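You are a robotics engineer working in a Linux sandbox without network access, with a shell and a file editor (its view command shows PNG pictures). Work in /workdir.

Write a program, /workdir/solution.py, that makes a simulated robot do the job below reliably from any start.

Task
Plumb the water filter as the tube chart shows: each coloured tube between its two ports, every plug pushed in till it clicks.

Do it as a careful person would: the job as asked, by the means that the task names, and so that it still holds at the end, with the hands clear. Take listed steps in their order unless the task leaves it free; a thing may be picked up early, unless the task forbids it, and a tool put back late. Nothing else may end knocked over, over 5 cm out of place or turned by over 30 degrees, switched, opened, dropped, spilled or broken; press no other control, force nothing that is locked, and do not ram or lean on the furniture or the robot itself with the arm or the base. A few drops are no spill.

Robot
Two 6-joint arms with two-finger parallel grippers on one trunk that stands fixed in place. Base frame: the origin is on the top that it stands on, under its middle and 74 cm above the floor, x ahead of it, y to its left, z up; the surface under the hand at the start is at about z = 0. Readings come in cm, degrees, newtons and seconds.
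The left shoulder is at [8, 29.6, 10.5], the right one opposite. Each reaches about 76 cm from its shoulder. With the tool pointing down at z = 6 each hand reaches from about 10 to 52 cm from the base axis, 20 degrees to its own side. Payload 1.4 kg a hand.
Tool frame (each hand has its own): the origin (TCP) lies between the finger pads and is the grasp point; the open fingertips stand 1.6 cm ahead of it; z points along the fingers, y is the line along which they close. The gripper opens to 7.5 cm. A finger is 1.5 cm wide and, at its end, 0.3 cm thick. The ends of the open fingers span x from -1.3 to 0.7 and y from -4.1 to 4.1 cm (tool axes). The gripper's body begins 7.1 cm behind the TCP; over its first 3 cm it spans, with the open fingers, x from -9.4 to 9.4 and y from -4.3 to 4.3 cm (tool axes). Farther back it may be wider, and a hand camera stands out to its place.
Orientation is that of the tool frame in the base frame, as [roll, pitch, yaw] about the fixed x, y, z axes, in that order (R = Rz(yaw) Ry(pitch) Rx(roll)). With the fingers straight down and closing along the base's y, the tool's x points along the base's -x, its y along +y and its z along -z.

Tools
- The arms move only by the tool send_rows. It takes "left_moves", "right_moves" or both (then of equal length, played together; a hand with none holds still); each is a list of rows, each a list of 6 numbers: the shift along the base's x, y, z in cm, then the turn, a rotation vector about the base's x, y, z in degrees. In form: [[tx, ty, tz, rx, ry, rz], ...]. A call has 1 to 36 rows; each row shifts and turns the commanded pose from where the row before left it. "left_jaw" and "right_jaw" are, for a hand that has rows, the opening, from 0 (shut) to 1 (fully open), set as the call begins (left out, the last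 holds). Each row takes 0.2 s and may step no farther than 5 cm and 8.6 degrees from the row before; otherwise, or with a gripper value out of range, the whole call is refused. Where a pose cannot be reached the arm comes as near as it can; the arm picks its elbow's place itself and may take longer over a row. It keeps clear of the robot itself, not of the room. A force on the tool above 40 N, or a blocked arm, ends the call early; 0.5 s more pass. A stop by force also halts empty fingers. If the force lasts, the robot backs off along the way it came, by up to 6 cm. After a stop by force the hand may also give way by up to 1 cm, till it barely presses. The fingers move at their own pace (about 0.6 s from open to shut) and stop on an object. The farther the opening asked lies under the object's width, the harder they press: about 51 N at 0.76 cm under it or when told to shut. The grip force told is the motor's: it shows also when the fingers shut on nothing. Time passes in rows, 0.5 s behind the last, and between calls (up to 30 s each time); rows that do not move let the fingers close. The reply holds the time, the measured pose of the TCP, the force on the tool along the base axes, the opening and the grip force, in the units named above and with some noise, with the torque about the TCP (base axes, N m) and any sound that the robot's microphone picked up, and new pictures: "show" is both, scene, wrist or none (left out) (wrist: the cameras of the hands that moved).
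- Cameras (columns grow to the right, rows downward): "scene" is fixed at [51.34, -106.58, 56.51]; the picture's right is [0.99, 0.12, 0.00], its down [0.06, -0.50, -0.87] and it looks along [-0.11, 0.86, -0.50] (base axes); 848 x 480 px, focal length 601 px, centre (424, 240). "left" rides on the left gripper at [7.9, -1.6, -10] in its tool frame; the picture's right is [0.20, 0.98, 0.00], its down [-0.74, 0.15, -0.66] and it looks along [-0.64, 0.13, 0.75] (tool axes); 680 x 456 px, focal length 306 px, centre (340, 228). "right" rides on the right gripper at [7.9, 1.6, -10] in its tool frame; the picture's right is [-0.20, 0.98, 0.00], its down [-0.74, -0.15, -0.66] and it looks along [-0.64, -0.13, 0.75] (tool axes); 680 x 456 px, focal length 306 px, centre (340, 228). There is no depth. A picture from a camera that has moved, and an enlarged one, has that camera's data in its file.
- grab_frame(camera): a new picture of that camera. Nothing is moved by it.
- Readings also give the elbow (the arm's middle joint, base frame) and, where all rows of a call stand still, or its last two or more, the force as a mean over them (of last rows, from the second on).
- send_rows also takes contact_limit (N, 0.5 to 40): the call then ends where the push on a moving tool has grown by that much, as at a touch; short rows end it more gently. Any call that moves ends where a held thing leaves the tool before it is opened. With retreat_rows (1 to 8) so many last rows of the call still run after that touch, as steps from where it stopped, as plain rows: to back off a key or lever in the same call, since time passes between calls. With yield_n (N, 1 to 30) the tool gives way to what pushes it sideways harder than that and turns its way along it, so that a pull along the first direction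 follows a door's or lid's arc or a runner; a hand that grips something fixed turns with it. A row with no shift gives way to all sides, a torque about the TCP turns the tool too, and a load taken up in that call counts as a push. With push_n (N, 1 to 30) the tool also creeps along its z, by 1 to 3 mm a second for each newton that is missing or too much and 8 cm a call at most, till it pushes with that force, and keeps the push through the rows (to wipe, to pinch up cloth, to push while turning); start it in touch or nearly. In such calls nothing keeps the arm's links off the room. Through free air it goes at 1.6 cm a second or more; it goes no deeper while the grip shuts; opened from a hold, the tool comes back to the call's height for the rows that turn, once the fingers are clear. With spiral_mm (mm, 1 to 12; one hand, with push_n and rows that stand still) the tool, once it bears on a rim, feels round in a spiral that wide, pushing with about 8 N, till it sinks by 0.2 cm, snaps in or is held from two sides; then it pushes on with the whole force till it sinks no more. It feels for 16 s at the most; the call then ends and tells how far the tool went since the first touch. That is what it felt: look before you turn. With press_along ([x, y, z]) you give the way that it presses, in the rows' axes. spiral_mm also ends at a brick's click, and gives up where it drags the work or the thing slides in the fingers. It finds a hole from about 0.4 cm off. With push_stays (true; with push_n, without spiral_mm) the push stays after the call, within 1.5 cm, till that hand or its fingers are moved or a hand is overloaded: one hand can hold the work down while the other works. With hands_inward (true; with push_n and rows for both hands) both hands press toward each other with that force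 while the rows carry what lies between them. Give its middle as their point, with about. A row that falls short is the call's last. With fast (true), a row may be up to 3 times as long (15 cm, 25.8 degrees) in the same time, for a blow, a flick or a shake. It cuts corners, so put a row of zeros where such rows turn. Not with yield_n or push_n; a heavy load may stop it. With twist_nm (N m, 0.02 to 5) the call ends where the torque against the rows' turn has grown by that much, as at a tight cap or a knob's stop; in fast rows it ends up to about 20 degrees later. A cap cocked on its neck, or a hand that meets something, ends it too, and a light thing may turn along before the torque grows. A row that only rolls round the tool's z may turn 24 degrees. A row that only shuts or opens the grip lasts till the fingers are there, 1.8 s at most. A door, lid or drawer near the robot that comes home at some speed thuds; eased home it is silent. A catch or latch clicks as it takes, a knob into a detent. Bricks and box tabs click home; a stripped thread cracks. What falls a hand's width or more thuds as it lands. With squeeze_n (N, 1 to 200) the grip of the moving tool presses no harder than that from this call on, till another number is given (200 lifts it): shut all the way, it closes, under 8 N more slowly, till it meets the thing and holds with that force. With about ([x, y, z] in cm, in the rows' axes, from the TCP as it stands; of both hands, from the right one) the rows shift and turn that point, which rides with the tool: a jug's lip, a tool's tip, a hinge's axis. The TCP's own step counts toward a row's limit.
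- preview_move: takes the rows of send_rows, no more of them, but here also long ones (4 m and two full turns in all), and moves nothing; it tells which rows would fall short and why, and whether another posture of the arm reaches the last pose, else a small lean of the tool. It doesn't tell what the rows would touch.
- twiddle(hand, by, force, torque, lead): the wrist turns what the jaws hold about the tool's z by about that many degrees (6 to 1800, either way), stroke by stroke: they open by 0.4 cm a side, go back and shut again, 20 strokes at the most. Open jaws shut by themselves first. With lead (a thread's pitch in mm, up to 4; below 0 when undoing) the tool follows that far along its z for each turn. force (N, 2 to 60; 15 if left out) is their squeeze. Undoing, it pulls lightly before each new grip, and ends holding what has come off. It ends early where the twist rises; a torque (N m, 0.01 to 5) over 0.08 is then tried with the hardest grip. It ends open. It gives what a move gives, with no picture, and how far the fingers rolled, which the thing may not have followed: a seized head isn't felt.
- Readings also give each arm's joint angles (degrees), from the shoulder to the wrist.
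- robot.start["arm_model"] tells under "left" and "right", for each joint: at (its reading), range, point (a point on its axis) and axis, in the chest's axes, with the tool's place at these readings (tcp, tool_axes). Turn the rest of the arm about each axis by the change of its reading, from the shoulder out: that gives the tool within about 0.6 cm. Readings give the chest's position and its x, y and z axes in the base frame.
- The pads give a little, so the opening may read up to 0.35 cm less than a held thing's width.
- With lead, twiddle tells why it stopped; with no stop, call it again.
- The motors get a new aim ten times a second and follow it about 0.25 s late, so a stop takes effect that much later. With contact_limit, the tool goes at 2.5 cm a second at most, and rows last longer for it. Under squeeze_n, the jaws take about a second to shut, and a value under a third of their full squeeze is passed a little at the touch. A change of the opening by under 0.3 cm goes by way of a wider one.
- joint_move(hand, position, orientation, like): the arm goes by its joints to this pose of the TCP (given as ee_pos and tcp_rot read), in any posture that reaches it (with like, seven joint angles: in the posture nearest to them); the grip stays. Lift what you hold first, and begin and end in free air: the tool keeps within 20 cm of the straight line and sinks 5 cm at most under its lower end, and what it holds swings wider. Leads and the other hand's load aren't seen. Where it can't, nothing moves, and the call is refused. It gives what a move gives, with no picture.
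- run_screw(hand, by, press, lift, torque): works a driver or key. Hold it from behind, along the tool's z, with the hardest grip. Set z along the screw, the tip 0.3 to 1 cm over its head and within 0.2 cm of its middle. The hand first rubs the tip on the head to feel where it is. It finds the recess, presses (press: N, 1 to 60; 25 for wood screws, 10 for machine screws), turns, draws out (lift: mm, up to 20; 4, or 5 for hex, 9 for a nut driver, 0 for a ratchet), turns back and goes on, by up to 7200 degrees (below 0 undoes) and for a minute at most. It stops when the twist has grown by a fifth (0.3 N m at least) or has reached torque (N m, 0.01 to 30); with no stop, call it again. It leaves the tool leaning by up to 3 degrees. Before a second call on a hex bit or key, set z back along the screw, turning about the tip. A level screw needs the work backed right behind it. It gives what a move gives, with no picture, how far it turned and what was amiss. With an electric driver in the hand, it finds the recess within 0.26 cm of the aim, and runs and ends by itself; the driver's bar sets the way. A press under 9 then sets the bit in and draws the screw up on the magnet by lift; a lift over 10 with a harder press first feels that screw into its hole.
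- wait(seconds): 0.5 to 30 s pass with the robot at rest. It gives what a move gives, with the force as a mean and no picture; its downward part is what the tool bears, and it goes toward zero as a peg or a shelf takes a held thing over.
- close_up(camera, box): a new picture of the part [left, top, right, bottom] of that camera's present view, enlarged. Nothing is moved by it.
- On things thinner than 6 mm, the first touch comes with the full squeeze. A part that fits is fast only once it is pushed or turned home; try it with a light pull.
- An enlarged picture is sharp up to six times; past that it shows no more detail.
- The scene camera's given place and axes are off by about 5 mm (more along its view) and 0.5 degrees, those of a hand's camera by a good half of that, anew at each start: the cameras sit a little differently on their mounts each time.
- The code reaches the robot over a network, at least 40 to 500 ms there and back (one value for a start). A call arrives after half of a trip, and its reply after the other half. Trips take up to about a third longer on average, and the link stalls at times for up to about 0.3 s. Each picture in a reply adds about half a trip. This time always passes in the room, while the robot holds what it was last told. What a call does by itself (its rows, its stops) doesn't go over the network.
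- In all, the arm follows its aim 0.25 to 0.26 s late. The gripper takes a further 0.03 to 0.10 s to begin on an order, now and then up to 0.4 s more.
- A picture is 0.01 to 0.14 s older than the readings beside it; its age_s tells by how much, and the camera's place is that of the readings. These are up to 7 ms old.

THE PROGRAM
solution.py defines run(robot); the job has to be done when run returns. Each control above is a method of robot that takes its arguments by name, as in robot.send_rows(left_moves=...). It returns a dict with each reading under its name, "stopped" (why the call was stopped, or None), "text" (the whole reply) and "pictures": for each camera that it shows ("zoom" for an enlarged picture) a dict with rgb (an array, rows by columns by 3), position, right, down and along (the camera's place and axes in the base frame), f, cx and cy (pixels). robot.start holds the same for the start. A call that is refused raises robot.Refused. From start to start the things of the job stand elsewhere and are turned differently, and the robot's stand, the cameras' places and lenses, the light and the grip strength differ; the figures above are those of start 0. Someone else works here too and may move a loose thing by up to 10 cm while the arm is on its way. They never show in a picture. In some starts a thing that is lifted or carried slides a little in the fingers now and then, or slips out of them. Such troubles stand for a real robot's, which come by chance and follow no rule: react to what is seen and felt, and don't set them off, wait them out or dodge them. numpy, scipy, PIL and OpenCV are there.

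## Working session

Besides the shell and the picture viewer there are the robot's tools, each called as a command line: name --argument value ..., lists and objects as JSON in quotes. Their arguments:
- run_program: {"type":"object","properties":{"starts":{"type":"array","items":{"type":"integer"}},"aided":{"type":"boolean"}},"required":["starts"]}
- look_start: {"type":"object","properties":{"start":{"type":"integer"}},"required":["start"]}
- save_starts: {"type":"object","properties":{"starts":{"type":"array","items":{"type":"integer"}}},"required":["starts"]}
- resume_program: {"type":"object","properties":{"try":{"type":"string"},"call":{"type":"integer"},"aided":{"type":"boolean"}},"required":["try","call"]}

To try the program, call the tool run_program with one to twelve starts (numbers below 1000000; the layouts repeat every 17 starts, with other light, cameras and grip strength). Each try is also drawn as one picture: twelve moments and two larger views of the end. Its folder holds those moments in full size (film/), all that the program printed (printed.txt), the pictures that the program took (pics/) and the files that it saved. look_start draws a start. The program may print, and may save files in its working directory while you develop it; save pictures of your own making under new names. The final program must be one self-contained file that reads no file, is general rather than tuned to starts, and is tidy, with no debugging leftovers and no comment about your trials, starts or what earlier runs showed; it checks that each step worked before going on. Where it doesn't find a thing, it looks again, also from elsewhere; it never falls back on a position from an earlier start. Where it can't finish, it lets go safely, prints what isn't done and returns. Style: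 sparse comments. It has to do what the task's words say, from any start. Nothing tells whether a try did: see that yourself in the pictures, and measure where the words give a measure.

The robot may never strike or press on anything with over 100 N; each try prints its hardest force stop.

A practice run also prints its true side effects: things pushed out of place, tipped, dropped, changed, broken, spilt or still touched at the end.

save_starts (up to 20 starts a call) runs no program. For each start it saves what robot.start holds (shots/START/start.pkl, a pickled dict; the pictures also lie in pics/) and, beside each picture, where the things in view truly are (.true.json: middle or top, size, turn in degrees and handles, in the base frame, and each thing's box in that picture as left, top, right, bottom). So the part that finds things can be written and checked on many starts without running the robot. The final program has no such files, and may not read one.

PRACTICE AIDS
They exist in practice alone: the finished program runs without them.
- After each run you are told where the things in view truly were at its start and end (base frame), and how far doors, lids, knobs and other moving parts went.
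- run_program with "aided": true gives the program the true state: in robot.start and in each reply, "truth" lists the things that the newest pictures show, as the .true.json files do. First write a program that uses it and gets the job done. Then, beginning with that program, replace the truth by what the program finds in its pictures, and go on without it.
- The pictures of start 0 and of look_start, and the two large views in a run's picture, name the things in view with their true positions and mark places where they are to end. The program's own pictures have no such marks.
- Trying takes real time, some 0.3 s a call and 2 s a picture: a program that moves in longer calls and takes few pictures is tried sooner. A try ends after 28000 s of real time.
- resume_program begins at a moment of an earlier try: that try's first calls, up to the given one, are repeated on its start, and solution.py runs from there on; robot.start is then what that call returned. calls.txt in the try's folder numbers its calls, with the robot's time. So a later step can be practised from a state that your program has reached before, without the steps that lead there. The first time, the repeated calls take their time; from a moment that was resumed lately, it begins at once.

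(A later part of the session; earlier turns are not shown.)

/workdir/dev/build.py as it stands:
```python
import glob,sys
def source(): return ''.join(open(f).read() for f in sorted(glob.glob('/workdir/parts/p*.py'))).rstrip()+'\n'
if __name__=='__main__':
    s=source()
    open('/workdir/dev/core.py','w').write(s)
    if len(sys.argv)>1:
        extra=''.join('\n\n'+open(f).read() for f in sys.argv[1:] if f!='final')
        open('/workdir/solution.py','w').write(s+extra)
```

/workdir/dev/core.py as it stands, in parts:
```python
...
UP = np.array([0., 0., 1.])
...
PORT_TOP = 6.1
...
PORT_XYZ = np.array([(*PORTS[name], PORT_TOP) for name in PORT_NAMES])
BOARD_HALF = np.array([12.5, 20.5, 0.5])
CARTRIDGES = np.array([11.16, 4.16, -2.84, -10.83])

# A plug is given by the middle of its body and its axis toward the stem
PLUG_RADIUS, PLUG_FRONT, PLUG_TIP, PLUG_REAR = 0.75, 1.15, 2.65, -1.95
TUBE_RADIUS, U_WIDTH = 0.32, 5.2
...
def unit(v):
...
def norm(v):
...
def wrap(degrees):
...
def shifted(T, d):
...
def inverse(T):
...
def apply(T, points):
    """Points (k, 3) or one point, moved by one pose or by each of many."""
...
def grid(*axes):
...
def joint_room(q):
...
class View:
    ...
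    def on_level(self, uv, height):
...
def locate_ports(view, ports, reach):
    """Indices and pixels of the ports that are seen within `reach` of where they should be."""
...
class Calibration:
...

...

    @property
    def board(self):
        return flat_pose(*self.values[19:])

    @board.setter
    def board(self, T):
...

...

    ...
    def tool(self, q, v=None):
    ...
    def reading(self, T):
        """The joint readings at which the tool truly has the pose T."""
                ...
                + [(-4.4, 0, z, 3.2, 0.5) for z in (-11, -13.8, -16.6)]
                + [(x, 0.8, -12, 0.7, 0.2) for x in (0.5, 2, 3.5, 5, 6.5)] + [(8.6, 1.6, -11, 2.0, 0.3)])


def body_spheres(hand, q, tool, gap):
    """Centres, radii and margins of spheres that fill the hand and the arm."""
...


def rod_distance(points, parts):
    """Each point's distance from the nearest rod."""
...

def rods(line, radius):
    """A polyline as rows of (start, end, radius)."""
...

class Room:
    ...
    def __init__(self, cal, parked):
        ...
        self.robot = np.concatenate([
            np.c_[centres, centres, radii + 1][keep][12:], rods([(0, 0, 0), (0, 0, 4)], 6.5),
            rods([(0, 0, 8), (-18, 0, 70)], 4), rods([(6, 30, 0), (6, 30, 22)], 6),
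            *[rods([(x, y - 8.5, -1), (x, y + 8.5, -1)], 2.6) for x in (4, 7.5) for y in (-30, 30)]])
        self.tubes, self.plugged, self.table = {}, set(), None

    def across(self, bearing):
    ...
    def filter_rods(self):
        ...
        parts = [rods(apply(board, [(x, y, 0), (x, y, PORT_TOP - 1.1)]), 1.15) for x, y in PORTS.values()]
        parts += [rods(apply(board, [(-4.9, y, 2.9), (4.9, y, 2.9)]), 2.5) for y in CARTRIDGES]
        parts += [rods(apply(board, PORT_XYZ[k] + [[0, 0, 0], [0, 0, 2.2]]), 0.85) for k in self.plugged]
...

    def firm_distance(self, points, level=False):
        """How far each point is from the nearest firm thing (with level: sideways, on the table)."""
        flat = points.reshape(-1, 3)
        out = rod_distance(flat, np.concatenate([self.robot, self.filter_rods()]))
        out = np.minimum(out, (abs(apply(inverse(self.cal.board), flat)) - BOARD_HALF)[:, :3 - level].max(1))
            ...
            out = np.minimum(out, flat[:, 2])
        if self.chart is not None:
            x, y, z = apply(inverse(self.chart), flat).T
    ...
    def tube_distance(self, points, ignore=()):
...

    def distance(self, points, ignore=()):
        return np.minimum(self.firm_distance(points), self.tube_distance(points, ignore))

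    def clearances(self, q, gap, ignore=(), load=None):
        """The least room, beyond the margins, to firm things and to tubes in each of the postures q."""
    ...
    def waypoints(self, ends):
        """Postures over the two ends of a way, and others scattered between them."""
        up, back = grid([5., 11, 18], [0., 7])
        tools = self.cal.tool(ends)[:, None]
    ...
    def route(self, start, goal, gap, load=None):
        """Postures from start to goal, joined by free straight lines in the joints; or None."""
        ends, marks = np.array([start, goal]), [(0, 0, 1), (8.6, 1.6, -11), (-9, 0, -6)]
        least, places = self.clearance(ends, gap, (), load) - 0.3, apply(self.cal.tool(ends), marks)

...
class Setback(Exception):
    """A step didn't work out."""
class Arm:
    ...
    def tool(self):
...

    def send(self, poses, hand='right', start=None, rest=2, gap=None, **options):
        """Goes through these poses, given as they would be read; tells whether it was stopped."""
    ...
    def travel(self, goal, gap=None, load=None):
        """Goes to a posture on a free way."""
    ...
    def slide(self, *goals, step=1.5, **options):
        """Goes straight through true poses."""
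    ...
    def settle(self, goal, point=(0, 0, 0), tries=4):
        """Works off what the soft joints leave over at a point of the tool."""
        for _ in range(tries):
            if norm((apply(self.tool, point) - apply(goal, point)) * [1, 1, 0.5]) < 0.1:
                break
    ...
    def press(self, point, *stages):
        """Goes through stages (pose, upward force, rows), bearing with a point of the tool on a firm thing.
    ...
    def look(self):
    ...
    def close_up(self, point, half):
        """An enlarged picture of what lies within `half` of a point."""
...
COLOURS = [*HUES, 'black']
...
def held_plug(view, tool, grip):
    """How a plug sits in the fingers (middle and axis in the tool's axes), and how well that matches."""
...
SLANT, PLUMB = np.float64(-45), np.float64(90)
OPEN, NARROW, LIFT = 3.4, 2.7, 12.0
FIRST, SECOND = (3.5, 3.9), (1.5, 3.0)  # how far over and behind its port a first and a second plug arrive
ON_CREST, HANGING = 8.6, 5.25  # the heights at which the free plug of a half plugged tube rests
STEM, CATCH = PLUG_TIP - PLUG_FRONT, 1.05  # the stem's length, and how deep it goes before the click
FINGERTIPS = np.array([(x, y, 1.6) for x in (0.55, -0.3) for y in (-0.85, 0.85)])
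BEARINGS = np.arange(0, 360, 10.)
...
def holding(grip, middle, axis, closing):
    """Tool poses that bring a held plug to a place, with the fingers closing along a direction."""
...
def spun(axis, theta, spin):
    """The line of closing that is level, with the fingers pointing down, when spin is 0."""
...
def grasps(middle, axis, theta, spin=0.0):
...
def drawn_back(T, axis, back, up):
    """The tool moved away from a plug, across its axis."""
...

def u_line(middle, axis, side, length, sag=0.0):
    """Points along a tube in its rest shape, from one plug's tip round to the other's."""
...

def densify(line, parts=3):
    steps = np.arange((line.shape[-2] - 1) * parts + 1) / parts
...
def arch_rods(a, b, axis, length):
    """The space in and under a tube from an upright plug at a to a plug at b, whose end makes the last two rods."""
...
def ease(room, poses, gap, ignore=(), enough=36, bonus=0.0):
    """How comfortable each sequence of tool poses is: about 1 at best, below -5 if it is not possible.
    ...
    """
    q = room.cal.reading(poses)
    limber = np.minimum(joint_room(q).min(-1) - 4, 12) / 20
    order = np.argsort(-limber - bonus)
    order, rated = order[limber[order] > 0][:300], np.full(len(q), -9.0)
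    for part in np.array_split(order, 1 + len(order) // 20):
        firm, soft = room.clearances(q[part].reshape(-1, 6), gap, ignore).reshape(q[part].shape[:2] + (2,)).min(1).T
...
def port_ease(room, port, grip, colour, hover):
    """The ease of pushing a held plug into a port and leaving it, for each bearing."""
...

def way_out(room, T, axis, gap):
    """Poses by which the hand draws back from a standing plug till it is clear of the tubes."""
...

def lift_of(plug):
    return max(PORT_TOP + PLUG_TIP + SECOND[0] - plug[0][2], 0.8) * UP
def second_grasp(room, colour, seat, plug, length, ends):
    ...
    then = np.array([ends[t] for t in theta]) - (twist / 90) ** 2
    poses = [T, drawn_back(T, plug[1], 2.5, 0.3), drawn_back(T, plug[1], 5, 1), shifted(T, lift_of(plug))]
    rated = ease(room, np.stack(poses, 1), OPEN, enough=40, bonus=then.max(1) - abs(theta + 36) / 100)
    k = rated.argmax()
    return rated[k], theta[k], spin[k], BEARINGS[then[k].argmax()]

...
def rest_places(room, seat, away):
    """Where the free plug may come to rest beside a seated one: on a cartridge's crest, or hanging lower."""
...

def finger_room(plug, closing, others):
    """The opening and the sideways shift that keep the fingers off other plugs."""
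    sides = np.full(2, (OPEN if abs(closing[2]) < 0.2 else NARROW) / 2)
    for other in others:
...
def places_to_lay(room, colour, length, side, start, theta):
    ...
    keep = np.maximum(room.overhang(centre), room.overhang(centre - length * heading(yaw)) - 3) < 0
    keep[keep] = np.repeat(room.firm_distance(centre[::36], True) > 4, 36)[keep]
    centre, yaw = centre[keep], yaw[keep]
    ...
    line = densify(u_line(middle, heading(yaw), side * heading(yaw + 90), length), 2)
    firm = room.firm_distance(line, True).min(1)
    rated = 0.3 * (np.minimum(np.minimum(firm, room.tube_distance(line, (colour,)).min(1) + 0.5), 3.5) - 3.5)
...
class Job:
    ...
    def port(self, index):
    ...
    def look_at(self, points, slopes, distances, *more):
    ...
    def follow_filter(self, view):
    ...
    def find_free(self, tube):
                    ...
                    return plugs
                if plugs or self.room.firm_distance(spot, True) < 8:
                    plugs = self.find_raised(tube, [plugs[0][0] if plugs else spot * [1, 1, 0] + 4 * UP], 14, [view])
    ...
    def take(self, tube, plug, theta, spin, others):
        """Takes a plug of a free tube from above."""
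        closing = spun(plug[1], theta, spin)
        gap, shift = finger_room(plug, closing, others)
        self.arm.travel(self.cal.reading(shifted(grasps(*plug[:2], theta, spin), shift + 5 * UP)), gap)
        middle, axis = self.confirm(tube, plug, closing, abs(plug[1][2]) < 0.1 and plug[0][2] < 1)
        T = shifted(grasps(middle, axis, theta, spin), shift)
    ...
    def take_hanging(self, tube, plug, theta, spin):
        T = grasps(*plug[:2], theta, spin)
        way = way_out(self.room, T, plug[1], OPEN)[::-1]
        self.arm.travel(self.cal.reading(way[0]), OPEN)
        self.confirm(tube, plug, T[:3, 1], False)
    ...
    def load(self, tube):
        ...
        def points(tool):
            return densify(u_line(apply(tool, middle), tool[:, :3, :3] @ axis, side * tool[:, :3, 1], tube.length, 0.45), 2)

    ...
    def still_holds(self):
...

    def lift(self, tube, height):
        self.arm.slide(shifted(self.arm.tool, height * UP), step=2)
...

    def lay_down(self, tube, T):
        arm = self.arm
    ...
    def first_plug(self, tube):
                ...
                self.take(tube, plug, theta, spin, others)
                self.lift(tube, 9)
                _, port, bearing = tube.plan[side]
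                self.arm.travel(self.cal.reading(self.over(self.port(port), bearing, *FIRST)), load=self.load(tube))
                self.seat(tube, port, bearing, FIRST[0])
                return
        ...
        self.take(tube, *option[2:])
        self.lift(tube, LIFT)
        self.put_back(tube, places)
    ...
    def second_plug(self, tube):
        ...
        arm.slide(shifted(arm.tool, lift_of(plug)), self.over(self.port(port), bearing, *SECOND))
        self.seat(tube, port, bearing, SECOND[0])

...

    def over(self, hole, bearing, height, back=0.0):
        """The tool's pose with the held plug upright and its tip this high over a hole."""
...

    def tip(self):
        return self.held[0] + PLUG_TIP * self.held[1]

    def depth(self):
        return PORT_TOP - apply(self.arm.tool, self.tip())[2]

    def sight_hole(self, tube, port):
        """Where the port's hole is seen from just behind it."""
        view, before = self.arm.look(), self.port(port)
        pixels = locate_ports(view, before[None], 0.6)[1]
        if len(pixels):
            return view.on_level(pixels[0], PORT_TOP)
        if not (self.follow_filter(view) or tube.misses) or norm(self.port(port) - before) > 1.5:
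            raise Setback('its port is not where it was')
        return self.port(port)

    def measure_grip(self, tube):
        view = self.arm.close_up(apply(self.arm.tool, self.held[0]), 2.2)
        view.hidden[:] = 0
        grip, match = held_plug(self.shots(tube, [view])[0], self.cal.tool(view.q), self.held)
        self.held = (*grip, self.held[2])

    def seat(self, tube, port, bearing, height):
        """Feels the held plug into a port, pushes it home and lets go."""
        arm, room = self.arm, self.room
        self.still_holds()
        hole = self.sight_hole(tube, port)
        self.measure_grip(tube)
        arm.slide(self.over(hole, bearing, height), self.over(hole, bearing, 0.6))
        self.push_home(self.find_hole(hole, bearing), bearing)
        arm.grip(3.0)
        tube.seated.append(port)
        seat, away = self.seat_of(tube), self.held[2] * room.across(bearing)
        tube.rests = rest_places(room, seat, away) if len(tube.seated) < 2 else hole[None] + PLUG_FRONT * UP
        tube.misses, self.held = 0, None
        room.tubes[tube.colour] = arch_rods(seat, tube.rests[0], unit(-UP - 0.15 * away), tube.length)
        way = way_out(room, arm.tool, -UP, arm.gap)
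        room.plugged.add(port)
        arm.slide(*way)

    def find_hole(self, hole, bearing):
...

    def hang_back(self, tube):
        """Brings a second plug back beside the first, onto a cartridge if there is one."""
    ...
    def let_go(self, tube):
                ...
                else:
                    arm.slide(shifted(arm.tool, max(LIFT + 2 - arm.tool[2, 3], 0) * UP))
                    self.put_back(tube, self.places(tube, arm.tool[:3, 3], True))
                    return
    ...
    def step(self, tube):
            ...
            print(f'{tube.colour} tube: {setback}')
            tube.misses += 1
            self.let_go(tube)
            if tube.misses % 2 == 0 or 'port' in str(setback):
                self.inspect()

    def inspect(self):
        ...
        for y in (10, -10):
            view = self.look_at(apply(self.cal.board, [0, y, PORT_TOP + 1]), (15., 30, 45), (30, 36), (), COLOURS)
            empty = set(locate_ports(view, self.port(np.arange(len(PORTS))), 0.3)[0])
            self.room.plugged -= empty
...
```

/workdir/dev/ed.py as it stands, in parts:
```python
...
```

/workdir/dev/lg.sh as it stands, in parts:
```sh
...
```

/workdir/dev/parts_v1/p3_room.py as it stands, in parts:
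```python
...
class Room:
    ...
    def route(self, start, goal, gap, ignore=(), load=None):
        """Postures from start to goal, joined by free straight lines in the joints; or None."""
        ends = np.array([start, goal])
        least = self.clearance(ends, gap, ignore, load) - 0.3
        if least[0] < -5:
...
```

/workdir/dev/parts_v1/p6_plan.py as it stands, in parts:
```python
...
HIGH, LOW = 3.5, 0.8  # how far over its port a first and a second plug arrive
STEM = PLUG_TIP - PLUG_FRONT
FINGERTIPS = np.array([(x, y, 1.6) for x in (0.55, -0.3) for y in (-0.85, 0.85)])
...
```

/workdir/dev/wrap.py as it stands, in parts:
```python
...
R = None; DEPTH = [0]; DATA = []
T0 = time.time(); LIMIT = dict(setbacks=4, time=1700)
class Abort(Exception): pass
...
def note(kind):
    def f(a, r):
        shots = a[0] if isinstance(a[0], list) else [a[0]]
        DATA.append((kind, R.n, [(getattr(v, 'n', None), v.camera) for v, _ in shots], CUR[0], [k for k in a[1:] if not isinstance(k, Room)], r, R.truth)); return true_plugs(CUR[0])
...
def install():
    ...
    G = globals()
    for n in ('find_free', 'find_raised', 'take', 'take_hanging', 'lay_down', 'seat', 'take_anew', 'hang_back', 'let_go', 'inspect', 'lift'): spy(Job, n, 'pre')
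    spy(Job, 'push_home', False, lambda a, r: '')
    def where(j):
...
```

View /workdir/pics/a.png

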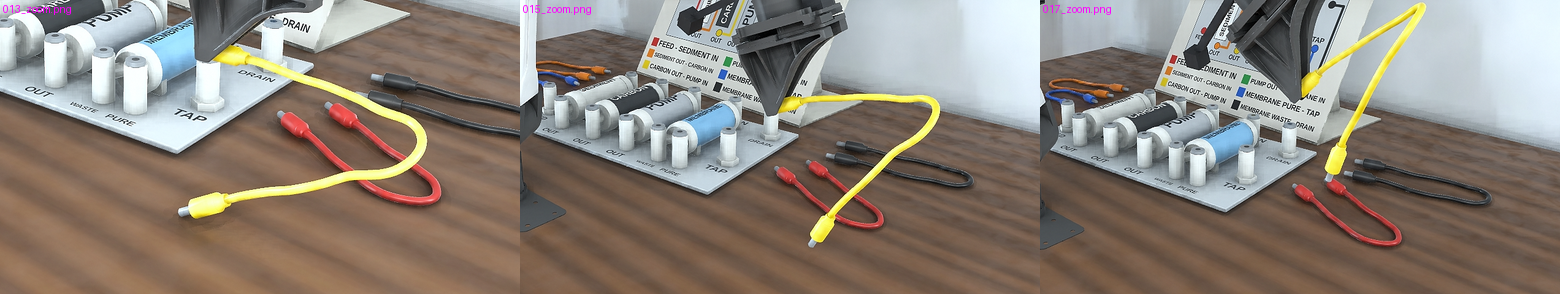

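```bash
cd /workdir; tail -c +2150 runs/005_start16/printed.txt | sed -E "s/'size': \[[^]]*\], //; s/'foot_top_z.*//; s/'name': //; s/err.*//" | cut -c1-200; grep -n "go(" runs/005_start16/solution.py | tail -12 | cut -c1-200
```

```text
]
    {'yellow tube', 'centre': [21.8, -72.2, 15.9], 'corners': [[23.1, -63.2, 16.7], [23.1, -63.2, 16.7], [20.1, -77.2, 17.6], [23.2, -77.0, 19.8]], 'top_z': 19.8}
    {'yellow tube plug', 'centre': [19.1, -68.8, 5.0], 'yaw': -52.0, 'tilt': 25, 
    {'yellow tube plug', 'centre': [22.8, -61.2, 15.8], 'yaw': -84.0, 'tilt': 66, 
go [ 22.3 -60.9  20.8] 
    {'yellow tube', 'centre': [20.3, -70.2, 24.9], 'corners': [[22.5, -63.1, 21.8], [17.7, -74.0, 28.0], [20.7, -74.0, 30.2], [22.5, -63.1, 21.8]], 'top_z': 30.2}
    {'yellow tube plug', 'centre': [19.1, -67.7, 14.2], 'yaw': -68.0, 'tilt': 19, 
    {'yellow tube plug', 'centre': [22.3, -61.7, 20.1], 'yaw': -85.0, 'tilt': 40, 
go [ 22.3 -60.9  24.8] 
    {'yellow tube', 'centre': [19.9, -67.2, 31.6], 'corners': [[22.7, -62.6, 26.3], [16.7, -69.4, 34.8], [17.5, -69.8, 37.0], [23.1, -65.5, 31.8]], 'top_z': 37.9}
    {'yellow tube plug', 'centre': [19.1, -65.7, 21.0], 'yaw': -76.0, 'tilt': 13, 
    {'yellow tube plug', 'centre': [22.5, -61.9, 24.3], 'yaw': -84.0, 'tilt': 21, 
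go [ 22.3 -60.9  32.8] 
    {'yellow tube', 'centre': [19.9, -67.0, 39.7], 'corners': [[22.8, -62.4, 34.4], [16.7, -69.2, 42.9], [17.5, -69.6, 45.1], [23.1, -65.2, 39.8]], 'top_z': 46.0}
    {'yellow tube plug', 'centre': [19.0, -65.9, 29.0], 'yaw': -75.0, 'tilt': 12, 
    {'yellow tube plug', 'centre': [22.6, -61.7, 32.3], 'yaw': -83.0, 'tilt': 20, 
go [ 22.3 -60.9  40.8] 
    {'yellow tube', 'centre': [19.8, -67.1, 47.9], 'corners': [[22.7, -62.5, 42.6], [16.6, -69.3, 51.1], [17.4, -69.7, 53.3], [23.0, -65.3, 48.1]], 'top_z': 54.2}
    {'yellow tube plug', 'centre': [18.9, -66.0, 37.2], 'yaw': -75.0, 'tilt': 12, 
    {'yellow tube plug', 'centre': [22.5, -61.8, 40.6], 'yaw': -83.0, 'tilt': 20, 
9:    x.go(pose(R,g+[0,0,7]),jaw=0.45); x.go(pose(R,g+[0,0,4]),show='wrist')
10:    x.go(pose(R,g+[0,0,1.2]),step=1,show='wrist')
12:    r=x.go(x.T(),jaw=0,rest=4,show='wrist')
17:        r=x.go(pose(R,g+[0,0,z]),step=1.5)
21:        r=x.go(pose(pick_R(-a,al),g+[0,-6,z]),step=1.5,show='wrist')
```

```bash
cd /workdir/dev; W=170 ./lg.sh 023_start9 56 112 | grep -v travel; echo; W=170 ./lg.sh 023_start0 136 186 | grep -v travel; python3 pv.py 023_start9 57 104
```

```text
 56 151 > seat (red 11 340.00 3.50)
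 57 151 < sight_hole (red 11) = [32.49 -3.81 6.1 ] off [-0.21 -0.03 0. ] 
 58 151 < held_plug = (([-0.36 -0.05 1.46] [-0.77 -0. 0.64]) 0.51) from [-0.32 -0. 1.51] th -44.3 -> -50.3 [35.7, -7.2, 12.1] y112 t7 [32.2, -9.5, 10.2] y115 t11 
 62 158 < depth = 0.29 f -0.06 s -0.05 F [-0.22, -0.52, 8.04] w 1.34 
 66 165 < depth = 0.31 f -0.32 s 0.25 F [-0.26, -0.14, 8.55] w 1.34 
 68 169 < depth = 0.31 f -0.30 s 0.20 F [1.72, -0.42, 8.99] w 1.34 
 71 175 < depth = 0.33 f -0.27 s -0.02 F [-0.04, -0.75, 8.31] w 1.34 
 74 180 < depth = 0.27 f 0.13 s 0.33 F [0.89, -0.4, 8.55] w 1.34 
 77 186 < depth = 0.28 f 0.08 s 0.11 F [1.33, -0.45, 9.1] w 1.34 
 81 193 < depth = 0.73 f -0.71 s -0.03 F [0.68, 1.63, 7.23] w 1.33 
 82 195 > take_anew ([32.56 -4.09 6.1 ] 340.00)
 88 203 < grip (0) = 1.32 
 89 205 ! ['heard: snap'] F [1.6, 3.3, 24.6] at [33.58, -4.64, 7.77]
 89 205 < depth = 2.49 f -0.74 s -0.17 F [1.61, 3.73, 24.04] w 1.32 
 90 207 < depth = 1.57 f -0.41 s -0.05 F [1.37, 1.25, -6.0] w 1.32 
 93 212 == step red [(11)] cpu 45 real 372
 93 212 > find_raised (red [[27.77 -4.8 5.25]] 7)
 97 218 < raised_plugs = (([31.36 -8.36 6.56] [0.42 -0.04 -0.91] 0.65)) [33.2, -3.4, 6.9] y116 t2 [32.1, -7.9, 6.1] y120 t21 
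 97 218 second_grasp (1.88 -45.00 70.00 330.00)
 97 218 > take_hanging (red ([31.36 -8.36 6.56] [0.42 -0.04 -0.91] 0.65) -45.00 70.00)
 99 225 confirm ([31.25 -8.28 6.51] [0.42 -0.04 -0.91] [0.63]) | [33.2, -3.4, 6.9] y116 t2 [32.1, -7.9, 6.1] y120 t21
 102 231 < grip (0) = 1.34 
 103 234 > seat (red 0 330.00 1.50)
 104 234 x sight_hole its port is not where it was
 104 234 x seat its port is not where it was
 104 234 > let_go (red)
 104 234 > hang_back (red)
 108 243 > inspect ()
 112 248 == step red [(11)] cpu 49 real 427
 112 248 > find_raised (red [[30.15 -7.25 8.6 ]] 7)

 136 355 < sight_hole (orange 10) = [31.23 -15.87 6.1 ] off [-0.14 0.04 0. ] 
 137 355 < held_plug = (([-0.2 -0.01 1.48] [-0.74 0.01 0.68]) 0.48) from [-0. -0. 1.68] th -44.9 -> -47.5 [29.6, -20.7, 8.9] y-80 t12 [34.0, -20.2, 11.4] y-80 t3 
 141 364 < depth = 0.35 f -0.11 s -0.07 F [-0.91, -1.92, 10.87] w 1.31 
 145 371 < depth = 0.21 f -0.26 s -0.04 F [0.96, 1.2, 5.93] w 1.31 
 149 379 < depth = 0.04 f -0.08 s -0.03 F [-0.09, -1.69, 6.21] w 1.31 
 153 386 < depth = 0.02 f -0.03 s 0.00 F [-0.98, -2.01, 6.84] w 1.31 
 157 394 < depth = -0.57 f -0.03 s 0.54 F [-0.45, -1.31, 12.84] w 1.31 
 161 401 < depth = -0.55 f -0.13 s 0.41 F [0.95, -1.88, 16.09] w 1.31 
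 165 409 < depth = -0.47 f -0.13 s 0.35 F [1.11, -2.61, 19.31] w 1.31 
 169 416 < depth = -0.43 f -0.08 s 0.29 F [1.36, -3.02, 21.89] w 1.31 
 173 424 < depth = -0.38 f -0.08 s 0.19 F [0.1, -2.24, 22.65] w 1.31 
 177 431 ! ['heard: snap'] F [2.5, 1.3, 18.5] at [32.14, -17.32, 8.34]
 177 431 < depth = 0.90 f -0.23 s -0.08 F [2.36, 0.38, 18.29] w 1.31 
 178 433 < depth = 1.56 f -0.13 s -0.33 F [3.27, -2.06, 37.23] w 1.31 
 179 435 < depth = 0.69 f -0.12 s -0.06 F [-0.99, 1.88, 6.81] w 1.31 
 181 438 ! stopped in row 1 (right hand): the force on the tool passed its limit at 40 N (the readings are from after the [] F [-0.2, -1.1, 0.6] at [32.22, -17.56, 8.01]
 182 440 == step orange [(10)] cpu 71 real 764
 182 440 > find_raised (orange [[26.61 -16.33 5.25]] 7)
 186 446 < raised_plugs = (([27.5 -18.22 8.58] [0.21 -0.23 -0.95] 0.77)) [28.9, -18.8, 8.1] y-81 t14 [32.6, -16.4, 6.9] y-79 t0 
 186 446 second_grasp (0.26 -15.00 350.00 10.00)
 186 446 > take_hanging (orange ([27.5 -18.22 8.58] [0.21 -0.23 -0.95] 0.77) -15.00 350.00)
```

View /workdir/pics/a.png

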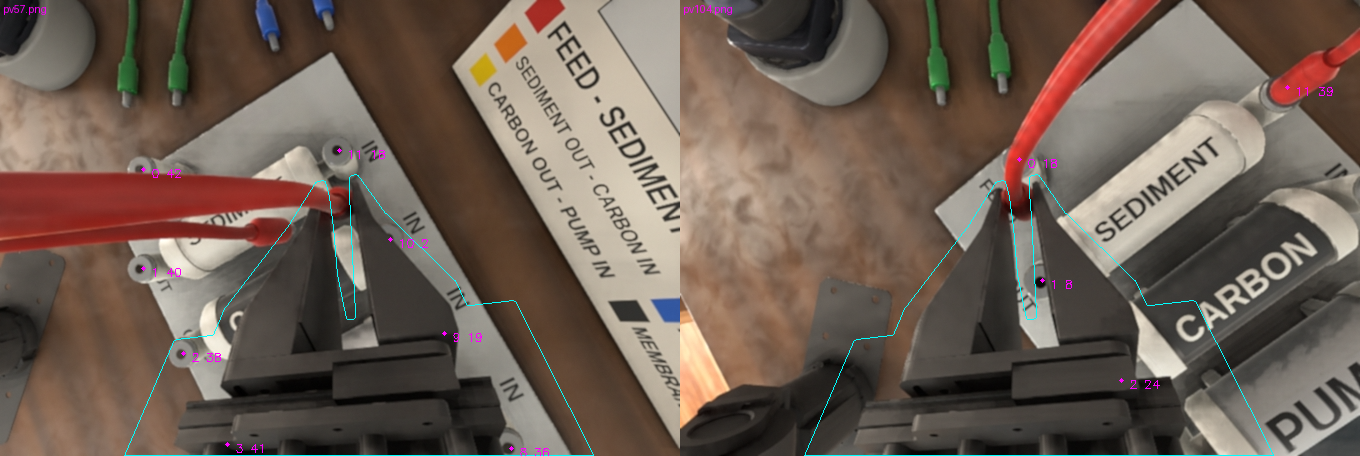

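```bash
cd /workdir/dev
python3 - <<'E'
from ed import *
sub(P1,"CARTRIDGES = np.array([11.16, 4.16, -2.84, -10.83])\n","CARTRIDGES = np.array([11.16, 4.16, -2.84, -10.83])\nCARTRIDGE_HEIGHT, CARTRIDGE_RADIUS, CARTRIDGE_HALF, PORT_RADIUS = 3.3, 2.5, 6.5, 1.05\n")
sub(P3,"rods([(0, 0, 0), (0, 0, 4)], 6.5),\n            rods([(0, 0, 8), (-18, 0, 70)], 4)","rods([(0, 0, 0), (0, 0, 4)], 9),\n            rods([(0, 0, 8), (-18, 0, 70)], 6.5)")
sub(P3,"self.tubes, self.plugged, self.table = {}, set(), None","self.tubes, self.plugged, self.table = {}, set(), None\n        self.mishaps = []  # poses of the tool at which something went wrong")
sub(P3,"[(-4.9, y, 2.9), (4.9, y, 2.9)]), 2.5)","[(-4.9, y, CARTRIDGE_HEIGHT), (4.9, y, CARTRIDGE_HEIGHT)]), 2.4)")
sub(P3,"def rods(line, radius):",'''def cylinder_distance(radial, axial):
    return np.hypot(np.maximum(radial, 0), np.maximum(axial, 0)) + np.minimum(np.maximum(radial, axial), 0)


def rods(line, radius):''')
cut(P3,"        out = rod_distance(flat, np.concatenate([self.robot","        if self.chart is not None:",'''        local = apply(inverse(self.cal.board), flat)
        x, y, z = local.T
        ports = np.hypot(x[:, None] - PORT_XYZ[:, 0], y[:, None] - PORT_XYZ[:, 1])
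        crest = np.hypot(abs(y[:, None] - CARTRIDGES).min(1), z - CARTRIDGE_HEIGHT)
        out = np.min([rod_distance(flat, self.robot), (abs(local) - BOARD_HALF).max(1), z + 99 * level,
                      cylinder_distance(crest - CARTRIDGE_RADIUS, abs(x) - CARTRIDGE_HALF),
                      cylinder_distance(ports.min(1) - PORT_RADIUS, z - PORT_TOP),
                      cylinder_distance(ports[:, list(self.plugged)].min(1, initial=99) - PLUG_RADIUS, z - PORT_TOP - 3)], 0)
''')
sub(P3,'''    def firm_distance(self, points, level=False):
        """How far each point is from the nearest firm thing (with level: sideways, on the table)."""''','''    def firm_distance(self, points, table=True):
        """How far each point is from the nearest firm thing."""''')
sub(P3,"z + 99 * level,","z + 99 * (not table),")
sub(P3,"(abs(local) - BOARD_HALF).max(1)","(abs(local) - BOARD_HALF).max(1)")
sub(P3,'''    def distance(self, points, ignore=()):
        return np.minimum(self.firm_distance(points), self.tube_distance(points, ignore))''','''    def distance(self, points, ignore=()):
        """How far each point is from all that stands or lies on the table."""
        return np.minimum(self.firm_distance(points, False), self.tube_distance(points, ignore))''')
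sub(P3,"up, back = grid([5., 11, 18], [0., 7])","up, back = grid([5., 11, 18], [0., 7])")
for P in (P6,P7):
    s=open(P).read(); s=s.replace("firm_distance(centre[::36], True)","firm_distance(centre[::36], False)").replace("firm_distance(line, True)","firm_distance(line, False)").replace("firm_distance(spot, True)","firm_distance(spot, False)"); open(P,'w').write(s)
cut(P6,"def u_line(","def densify(",'''def u_line(middle, axis, side, length):
    """Points along a tube in its rest shape, from one plug's tip round to the other's."""
    back = np.array([-PLUG_TIP, 2, length / 2, length - 2, length, length - 2, length / 2, 2, -PLUG_TIP])
    across = U_WIDTH * np.array([0, 0, 0, 0, 0.5, 1, 1, 1, 1])
    return middle[..., None, :] - back[:, None] * axis[..., None, :] + across[:, None] * side[..., None, :]


def hanging_line(middle, axis, side, length):
    """The like for a tube that is held by one plug; its far half hangs from the bend, down to the table."""
    bend = middle + length * unit(-axis - 0.27 * norm(axis[..., :2])[..., None] * UP)
    leg = unit(0.9 * axis - UP)
    line = np.stack([middle + PLUG_TIP * axis, middle - 2 * axis, (middle - length * axis + 2 * bend + 3 * middle) / 6, bend,
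                     *(bend + 4.2 * side + k * leg for k in (2, length / 2, length, length + 4.5))], -2)
    return np.maximum(line, [-999, -999, PLUG_RADIUS])


''')
sub(P6,"ON_CREST, HANGING = 8.6, 5.25","ON_CREST, HANGING = 8.5, 5.0")
sub(P6,'''    q = room.cal.reading(poses)
    limber = np.minimum(joint_room(q).min(-1) - 4, 12) / 20
''','''    q = room.cal.reading(poses)
    limber = np.minimum(joint_room(q).min(-1) - 4, 12) / 20
    for T in room.mishaps:
        bonus = bonus - 0.5 * (norm(apply(poses[:, 0], MARKS) - apply(T, MARKS)).max(1) < 3.5)
''')
sub(P3,"def body_spheres(","MARKS = np.array([(0, 0, 1), (8.6, 1.6, -11), (-9, 0, -6)])  # the fingertips, the camera and the heel\n\n\ndef body_spheres(")
s=open(P3).read(); s=s.replace("2.0, 0.3)])\n\n\nMARKS","2.0, 0.3)])\nMARKS").replace("        ends, marks = np.array([start, goal]), [(0, 0, 1), (8.6, 1.6, -11), (-9, 0, -6)]\n","        ends = np.array([start, goal])\n").replace(", marks)",", MARKS)"); open(P3,'w').write(s)
cut(P6,"def way_out(","def lift_of(",'''def withdrawal(T, axis, back, early, late, parts):
    """Poses by which the hand draws back from a standing plug, rising at once or toward the end."""
    return np.stack([drawn_back(T, axis, back * part, early * (1 - np.exp(-back * part / 1.4)) + late * part ** 2)
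                     for part in parts], -3)


def way_out(room, T, axis, gap):
    """The best such way that ends clear of the tubes."""
    back, early, late = grid([4., 5.5, 7, 9], [0., 1, 2, 3.2], [0.5, 2, 4])
    poses = withdrawal(T, axis, back, early, late, (0.1, 0.2, 0.35, 0.5, 0.7, 1))
    q = room.cal.reading(poses)
    free = room.clearances(q.reshape(-1, 6), gap).reshape(q.shape[:2] + (2,))
    rated = (5 * np.minimum(free[..., 0], 0.5).mean(1) + 3 * np.minimum(free[..., 0].min(1), 0)
             + 0.5 * np.minimum(free[..., 1], 0).mean(1) + np.minimum(free[:, -1].min(1), 1.2)
             - 0.05 * np.hypot(back, early + late) + 0.5 * np.minimum(joint_room(q).min(1) - 3, 0))
    return poses[rated.argmax()]


''')
cut(P6,"    poses = [T, drawn_back(T, plug[1], 2.5, 0.3)","    k = rated.argmax()\n    return rated[k], theta",'''    way = withdrawal(T, plug[1], 5., np.clip(7.8 - plug[0][2], 0, 3), 1., (0, 0.2, 0.45, 1))
    rated = ease(room, np.concatenate([way, shifted(T, lift_of(plug))[:, None]], 1), AJAR, enough=40,
                 bonus=then.max(1) - abs(theta + 36) / 100)
''')
sub(P6,"OPEN, NARROW, LIFT = 3.4, 2.7, 12.0","OPEN, AJAR, NARROW, LIFT = 3.4, 3.0, 2.6, 12.0")
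sub(P6,"def finger_room(plug, closing, others):","def finger_room(plug, closing, others, gap):")
sub(P6,"sides = np.full(2, (OPEN if abs(closing[2]) < 0.2 else NARROW) / 2)","sides = np.full(2, gap / 2)")
sub(P7,'''        closing = spun(plug[1], theta, spin)
        gap, shift = finger_room(plug, closing, others)
        self.arm.travel(self.cal.reading(shifted(grasps(*plug[:2], theta, spin), shift + 5 * UP)), gap)
''','''        closing, T = spun(plug[1], theta, spin), grasps(*plug[:2], theta, spin)
        roomy = abs(closing[2]) < 0.2 and self.room.distance(plug[0] + np.array([[-2], [2]]) * closing, [tube.colour]).min() > 0.8
        gap, shift = finger_room(plug, closing, others, OPEN if roomy else NARROW)
        self.arm.travel(self.cal.reading(shifted(T, shift + 5 * UP)), gap)
''')
sub(P7,"way = way_out(self.room, T, plug[1], OPEN)[::-1]\n        self.arm.travel(self.cal.reading(way[0]), OPEN)","way = way_out(self.room, T, plug[1], AJAR)[::-1]\n        self.arm.travel(self.cal.reading(way[0]), AJAR)")
sub(P7,"densify(u_line(apply(tool, middle), tool[:, :3, :3] @ axis, side * tool[:, :3, 1], tube.length, 0.45), 2)","densify(hanging_line(apply(tool, middle), tool[:, :3, :3] @ axis, side * tool[:, :3, 1], tube.length))")
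cut(P7,"    def lift(self, tube, height):","    def lay_down(",'''    def lift(self, tube):
        """Lifts the hand straight up, as far as it reaches."""
        heights = np.arange(0, LIFT + 1 - self.arm.tool[2, 3] + PLUG_RADIUS)
        poses = shifted(self.arm.tool, heights[:, None] * UP)
        self.arm.slide(*poses[joint_room(self.cal.reading(poses)) > 2][-1:], step=2)
        self.room.tubes.pop(tube.colour, None)
        self.still_holds()

''')
s=open(P7).read(); s=s.replace("self.lift(tube, 9)","self.lift(tube)").replace("self.lift(tube, LIFT)","self.lift(tube)").replace("                    arm.slide(shifted(arm.tool, max(LIFT + 2 - arm.tool[2, 3], 0) * UP))\n","                    self.lift(tube)\n"); open(P7,'w').write(s)
E
python3 build.py; sed -n 1,60p g4.py; sed -n 1,40p g3.py
```

```text
from g3 import *
for s in (list(map(int,sys.argv[1:])) or sorted(W)):
    room,L=world(s); print('start',s)
    for c,ports in CH.items():
        plugs=W[s][2][c][0]; t=time.time(); ln=L[c]
        opts=pick_options(room,c,plugs); t1=time.time()-t; t=time.time()
        P=[np.concatenate(v) for v in zip(*[places_to_lay(room,c,ln,1,plugs[0][0],th) for th in (SLANT,PLUMB)])]; t2=time.time()-t; t=time.time()
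        o=turning_pick(room,c,opts,P); t3=time.time()-t
        if o is None: print(' %-6s NONE'%c,[(p[0][:2],p[1][:2]) for p in plugs],[(round(o[0],2),o[3],o[4]) for o in opts])
        else:
            r,T=lay_way(room,c,(*usual_grip(o[3]),o[1]),P)
            print(' %-6s'%c,o[2][0][:2],'n%d pick %.2f th %d sp %d'%(len(opts),o[0],o[3],o[4]),'lay %.2f'%r,T[:2,3],'P%d %.1f %.1f %.1f'%(len(P[0]),t1,t2,t3))
        a,b=apply(room.cal.board,PORT_XYZ[ports])+1.15*UP; room.tubes[c]=arch_rods(a,b,-UP,ln)
from t1 import *
cals=pickle.load(open('cals.pkl','rb')); W=pickle.load(open('world.pkl','rb'))
CH={'red':[0,11],'orange':[1,10],'yellow':[2,9],'green':[3,8],'black':[4,7],'blue':[5,6]}
def world(s):
    cal=cals[s][1]; room=Room(cal,PARKED); room.chart=W[s][1]; L={}
    for c,(pl,tr) in W[s][2].items():
        room.tubes[c]=np.concatenate([np.c_[tr,tr,np.full(len(tr),.5)]]+[plug_rod(*p[:2]) for p in pl]); L[c]=norm(tr-pl[0][0]).max()-.7
    room.span_table(); return room,L
if __name__=='__main__':
  for s,c in ((2,'yellow'),(5,'orange'),(6,'red'),(9,'red')):
    room,L=world(s); plugs=W[s][2][c][0]; print(s,c,[(p[0],p[1]) for p in plugs])
    theta, spin = grid(np.r_[np.arange(-130, -14, 5.), np.arange(60, 136, 5.)], np.arange(-180, 180, 15.))
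    for plug in plugs:
        T = grasps(plug[0], plug[1], theta, spin)
        askew = abs(T[:, 2, 1]) + np.maximum(T[:, 2, 2] + 0.3, 0)
        bonus = -2 * askew - abs(abs(theta) - 90) / 150
        rated = ease(room, pick_ways(T, LIFT), OPEN, (c,), 60, bonus)
        for k in np.argsort(-rated)[:6]: print('  ',theta[k],spin[k],'%.2f'%rated[k])
        for part in (theta > 0, theta < -75, (theta < 0) & (theta >= -75)):
            k = np.where(part, rated, -99).argmax()
            if rated[k]>-5:
              for side in (1,-1):
                P=places_to_lay(room,c,L[c],side,plug[0])
                print('   lay',theta[k],spin[k],side,len(P[0]),[ '%.2f'%lay_way(room,c,(*usual_grip(theta[k]),sd),P)[0] for sd in (1,-1)])
```

```bash
cd /workdir/dev; python3 - <<'E'
from ed import *
cut(P7,"    def over(self, hole","    def hang_back(",'''    def tip(self):
        return self.held[0] + PLUG_TIP * self.held[1]

    def over(self, hole, bearing, height, back=0.0):
        """The tool's pose with the held plug upright and its tip this high over a hole."""
        T = holding((self.tip(), self.held[1]), hole + height * UP, -UP, self.room.across(bearing))
        return drawn_back(T, -UP, back, 0)

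    def depth(self):
        return PORT_TOP - apply(self.arm.tool, self.tip())[2]

    def sight_hole(self, tube, port):
        """Where the port's hole is seen from just behind it; the tube may hide it from one side."""
        arm, start, before = self.arm, self.arm.tool, self.port(port)
        for aside in (0, 1.8, -1.8):
            if aside:
                arm.slide(shifted(start, aside * start[:3, 1] + 0.5 * UP))
            view = arm.look()
            pixels = locate_ports(view, before[None], 0.6)[1]
            if len(pixels):
                return view.on_level(pixels[0], PORT_TOP)
            if self.follow_filter(view) and norm(self.port(port) - before) > 0.5:
                break
        if not tube.misses or norm(self.port(port) - before) > 1.5:
            raise Setback('its port is not where it was')
        return self.port(port)

    def measure_grip(self, tube):
        self.still_holds()
        view = self.arm.close_up(apply(self.arm.tool, self.held[0]), 2.4)
        grip, match = held_plug(view, self.cal.tool(view.q), self.held)
        if match > 0.8:
            self.held = (*grip, self.held[2])
        elif tube.misses % 2 == 0:
            raise Setback('its plug sits badly in the fingers')

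    def seat(self, tube, port, bearing, hover):
        """Feels the held plug into a port, pushes it home and lets go."""
        arm, room = self.arm, self.room
        for _ in range(3):
            hole = self.sight_hole(tube, port)
            self.measure_grip(tube)
            rated = port_ease(room, hole, self.held, tube.colour, hover) - (wrap(BEARINGS - bearing) / 18) ** 2
            if rated.max() < -3:
                raise Setback('its plug is too far askew in the fingers')
            bearing = BEARINGS[rated.argmax()]
            arm.slide(self.over(hole, bearing, hover[0]), self.over(hole, bearing, 0.7))
            found = self.find_hole(hole, bearing)
            if found is not None and self.push_home(found, bearing):
                break
            arm.slide(self.over(hole, bearing, hover[0]), self.over(hole, bearing, *hover))
        else:
            raise Setback('its plug did not go in')
        arm.grip(AJAR)
        tube.seated.append(port)
        seat, away = self.seat_of(tube), self.held[2] * room.across(bearing)
        tube.rests = rest_places(room, seat, away) if len(tube.seated) < 2 else hole[None] + PLUG_FRONT * UP
        tube.misses, self.held = 0, None
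        room.tubes[tube.colour] = arch_rods(seat, tube.rests[0], unit(-UP - 0.15 * away), tube.length)
        way = way_out(room, arm.tool, -UP, arm.gap)
        room.plugged.add(port)
        arm.slide(*way)

    def find_hole(self, hole, bearing):
        """Pokes round where a hole should be till the stem sinks in; gives the place, or None."""
        arm, tip = self.arm, self.tip()
        ahead, aside = self.room.across(bearing + np.array([90, 0]))
        x, y = grid(*[np.arange(-0.7, 0.71, 0.07)] * 2)
        spots, odds = hole + x[:, None] * ahead + y[:, None] * aside, (1 + (x / 0.2) ** 2 + (y / 0.16) ** 2) ** -2
        catch = np.exp(-(norm(spots[:, None] - spots) / 0.2) ** 2)
        aim, arm.clicks, rim = hole, 0, 9
        for _ in range(6):
            above, below = self.over(aim, bearing, 0.5), self.over(aim, bearing, -0.45)
            arm.settle(above, tip, 2)
            arm.press(tip, (shifted(above, (arm.tool[2, 3] - above[2, 3]) * UP), 0, 0), (below, 0, 3), (below, 0, 1), (below, -8, 2))
            depth = self.depth()
            rim = min(rim, depth)
            if depth > min(0.7, rim + 0.5) or arm.clicks:
                return aim
            self.still_holds()
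            odds *= 1 - 0.9 * np.exp(-(norm((spots - apply(arm.tool, tip) - 0.15 * ahead)[:, :2]) / 0.19) ** 4)
            aim = spots[(catch @ odds).argmax()]
            arm.press(tip, (shifted(above, 0.3 * UP), 0, 3), (self.over(aim, bearing, 0.7), 0, 2))
        return None

    def push_home(self, hole, bearing):
        """Pushes a plug whose stem is in its hole till it clicks; tells whether it then stands a light pull."""
        arm, seated = self.arm, self.over(hole, bearing, -STEM)
        for force in (21, 26, 30):
            if not arm.clicks:
                arm.press(self.tip(), (seated, -force, 4))
        pushed = max(self.depth(), STEM + 0.3)
        for force in (6, 10, 14):
            arm.press(self.tip(), (seated, force, 5))
            risen = pushed - self.depth()
            if risen > 1.5 or arm.lifted_by < -3:
                break
        arm.press(self.tip(), (seated, 0, 2))
        self.still_holds()
        return risen < 1.5 and arm.clicks > 0

''')
sub(P7,"self.seat(tube, port, bearing, FIRST[0])","self.seat(tube, port, bearing, FIRST)")
sub(P7,"self.seat(tube, port, bearing, SECOND[0])","self.seat(tube, port, bearing, SECOND)")
sub(P6,"STEM, CATCH = PLUG_TIP - PLUG_FRONT, 1.05  # the stem's length, and how deep it goes before the click","STEM = PLUG_TIP - PLUG_FRONT")
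sub(P4,'''    def send(self, poses''','''    @property
    def lifted_by(self):
        return self.state.get('right_mean force', self.state['right_wrist_force'])[2]

    def send(self, poses''')
sub(P4,"[1, 1, 0.5]) < 0.1:","[1, 1, 0.5]) < 0.1 or self.lifted_by > 6:")
sub(P7,'''            tube.misses += 1
            self.let_go(tube)
''','''            tube.misses += 1
            tube.plan = None
            self.room.mishaps.append(self.arm.tool)
            self.let_go(tube)
''')
sub(P7,'''            view = self.look_at(apply(self.cal.board, [0, y, PORT_TOP + 1]), (15., 30, 45), (30, 36), (), COLOURS)
''','''            try:
                view = self.look_at(apply(self.cal.board, [0, y, PORT_TOP + 1]), (0., 15, 30, 45), (30, 36, 42), (), COLOURS, True)
            except Setback:
                continue
''')
s=open('wrap.py').read()
s=s.replace("'take_anew', ","").replace("spy(Job, 'push_home', False, lambda a, r: '')","spy(Job, 'push_home', False, lambda a, r: '')")
s=s.replace("shots = a[0] if isinstance(a[0], list) else [a[0]]","shots = a[0] if isinstance(a[0], list) else [(a[0], None)]")
s=s.replace("LIMIT = dict(setbacks=4, time=1700)","LIMIT = dict(setbacks=6, time=1900)")
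open('wrap.py','w').write(s)
E
python3 build.py; cat g1.py | head -30; (time python3 g4.py 0 2 5 6 9 13) 2>&1 | cut -c1-120
```

```text
from t1 import *
cals=pickle.load(open('cals.pkl','rb')); W=pickle.load(open('world.pkl','rb'))
CH={'red':[0,11],'orange':[1,10],'yellow':[2,9],'green':[3,8],'black':[4,7],'blue':[5,6]}
for s in (list(map(int,sys.argv[1:])) or sorted(W)):
    cal=cals[s][1]; room=Room(cal,PARKED); room.chart=W[s][1]; L={}
    for c,(pl,tr) in W[s][2].items():
        room.tubes[c]=np.concatenate([np.c_[tr,tr,np.full(len(tr),.55)]]+[plug_rod(*p[:2]) for p in pl]); L[c]=norm(tr-pl[0][0]).max()
    room.span_table(); print('start',s)
    for c,ports in CH.items():
        t=time.time(); ln=L[c]-.7; best=first_ports(room,c,np.array(ports),ln); t1=time.time()-t
        side=max(best,key=best.get); t=time.time(); P=places_to_lay(room,c,ln,side,W[s][2][c][0][0][0]); t2=time.time()-t
        print(' %-6s L%.1f'%(c,ln),' '.join('%+d:%.2f p%d b%d'%(k,v[0],v[1],wrap(v[2])) for k,v in best.items()),'| places',len(P[0]),'%.2f'%P[2].max() if len(P[0]) else '',P[0][P[2].argmax()][:2] if len(P[0]) else '',P[1][P[2].argmax()] if len(P[0]) else '','%.1fs %.1fs'%(t1,t2))
        a,b=apply(cal.board,PORT_XYZ[ports])+1.15*UP; room.tubes[c]=arch_rods(a,b,-UP,ln)
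start 0
 red    [ 49.47 -45.05] n5 pick 0.95 th 110 sp 0 lay -0.37 [ 20.6 -49.3] P943 0.4 1.2 0.8
 orange [18.59  9.18] n8 pick 0.95 th 105 sp 0 lay -0.51 [17.63  3.91] P790 0.5 1.2 2.4
 yellow [ 40.03 -48.9 ] n4 pick 0.95 th 105 sp 0 lay -0.30 [ 49.69 -55.6 ] P766 0.4 1.2 0.6
 green  [ -2.81 -14.15] n3 pick 0.67 th 105 sp 0 lay -0.49 [ 21.12 -45.14] P734 0.4 0.4 0.3
 black  [ 60.03 -33.28] n4 pick 0.85 th 125 sp 0 lay -0.50 [ 13.24 -46.99] P733 0.1 0.5 0.3
 blue   [13.21  1.03] n7 pick 0.99 th -90 sp 0 lay 0.36 [ 23.44 -45.07] P1608 0.4 0.4 1.0
start 2
 red    [ 34.08 -53.22] n6 pick 0.96 th 105 sp 0 lay -0.27 [ 36.86 -63.81] P2794 0.5 2.0 1.4
 orange [48.96  1.37] n8 pick 0.62 th 135 sp 0 lay -0.74 [ 26.83 -55.1 ] P2631 0.4 1.1 1.1
 yellow [ 20.64 -51.61] n6 pick 0.97 th 90 sp 0 lay 0.44 [ 25.4  -55.07] P2491 0.2 0.9 0.5
 green  [17.02  2.06] n6 pick 0.96 th 95 sp 0 lay 0.02 [ 22.99 -55.05] P2581 0.1 0.7 1.0
 black  [ 52.11 -48.97] n10 pick 0.11 th -95 sp -15 lay 0.25 [ 39.12 -52.19] P2452 0.2 0.5 0.4
 blue   [32.09  0.78] n6 pick -0.26 th 85 sp 22 lay 0.46 [26.91 -0.04] P3658 0.2 0.5 0.5
start 5
 red    [ 32.07 -58.76] n6 pick 0.94 th 105 sp 0 lay -0.38 [  9.9  -47.29] P3487 0.2 1.6 1.4
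 orange [47.21  4.  ] n5 pick 0.81 th 130 sp 0 lay -0.47 [ 17.6 -15.6] P3253 0.1 1.2 1.3
 yellow [ 19.87 -57.58] n6 pick 0.99 th 90 sp 0 lay 0.57 [ 26.56 -55.07] P3173 0.2 1.0 0.2
 green  [26.44  1.29] n6 pick 0.94 th 95 sp 0 lay 0.20 [11.17  7.77] P3187 0.1 0.7 1.0
 black  [ 40.64 -58.27] n6 pick 0.94 th 105 sp 0 lay 0.17 [ 26.81 -54.98] P3168 0.1 0.6 0.4
 blue   [32.08  3.14] n6 pick 0.58 th 95 sp 0 lay 0.50 [26.65 -2.46] P4407 0.1 0.5 0.8
start 6
 red    [ 59.72 -37.96] n4 pick 0.75 th 135 sp 0 lay -0.56 [ 27.58 -28.66] P2551 0.2 1.0 0.4
 orange [28.8  10.06] n13 pick 0.38 th 65 sp 7 lay 0.63 [ 31.69 -32.03] P2375 0.3 0.7 0.2
 yellow [ 51.46 -44.17] n6 pick 0.91 th 115 sp 0 lay -0.54 [ 27.77 -28.88] P2341 0.2 0.9 0.4
 green  [11.37 -7.83] n3 pick 0.96 th 95 sp 0 lay -0.37 [ 34.97 -33.5 ] P2244 0.2 0.6 0.4
 black  [ 69.74 -24.27] n1 pick -1.01 th 130 sp -30 lay -0.61 [ 31.6  -25.37] P2259 0.1 0.5 0.1
 blue   [21.82  4.62] n9 pick 0.95 th 70 sp 0 lay 0.60 [ 35.26 -33.63] P3203 0.3 0.4 0.1
start 9
 red    [ 61.18 -34.7 ] n4 pick 0.85 th 125 sp 0 lay -0.35 [ 31.26 -37.67] P1813 0.1 0.9 0.4
 orange [29.59 15.54] n5 pick 0.88 th 120 sp 0 lay -0.47 [ 23.82 -30.21] P1831 0.2 0.6 0.5
 yellow [ 50.52 -44.92] n10 pick 0.71 th -110 sp 0 lay 0.12 [ 24.51 -48.65] P1713 0.2 0.7 0.9
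 green  [14.81 -0.21] n3 pick 0.97 th 90 sp 0 lay 0.24 [ 27.98 -35.87] P1687 0.2 0.5 0.3
 black  [ 65.71 -29.86] n5 pick -0.24 th 135 sp -15 lay -0.40 [ 27.58 -41.16] P1691 0.1 0.4 0.5
 blue   [21.59  6.76] n8 pick 0.83 th 100 sp 0 lay 0.15 [ 32.07 -41.58] P2667 0.2 0.4 0.4
start 13
 red    [ 57.28 -35.13] n2 pick 0.63 th 115 sp 0 lay -0.64 [ 22.77 -31.38] P1580 0.2 0.8 0.4
 orange [24.97 11.14] n11 pick 0.40 th -95 sp 7 lay 0.14 [ 32.03 -28.51] P1498 0.4 0.7 1.1
 yellow [ 40.1  -36.57] n6 pick 0.75 th 95 sp 0 lay -0.15 [ 32.13 -28.24] P1452 0.2 0.6 0.6
 green  [  7.18 -12.95] n7 pick 0.48 th -95 sp 0 lay 0.23 [ 32.03 -28.51] P1460 0.4 0.5 0.7
 black  [ 65.19 -25.37] n1 pick -0.65 th 110 sp -30 lay -0.62 [ 27.82 -28.95] P1400 0.1 0.4 0.1
 blue   [19.83  8.42] n9 pick 0.68 th -100 sp 0 lay 0.09 [ 34.71 -34.43] P2305 0.2 0.4 1.1

real	1m6.009s
user	1m43.022s
sys	0m7.742s
```

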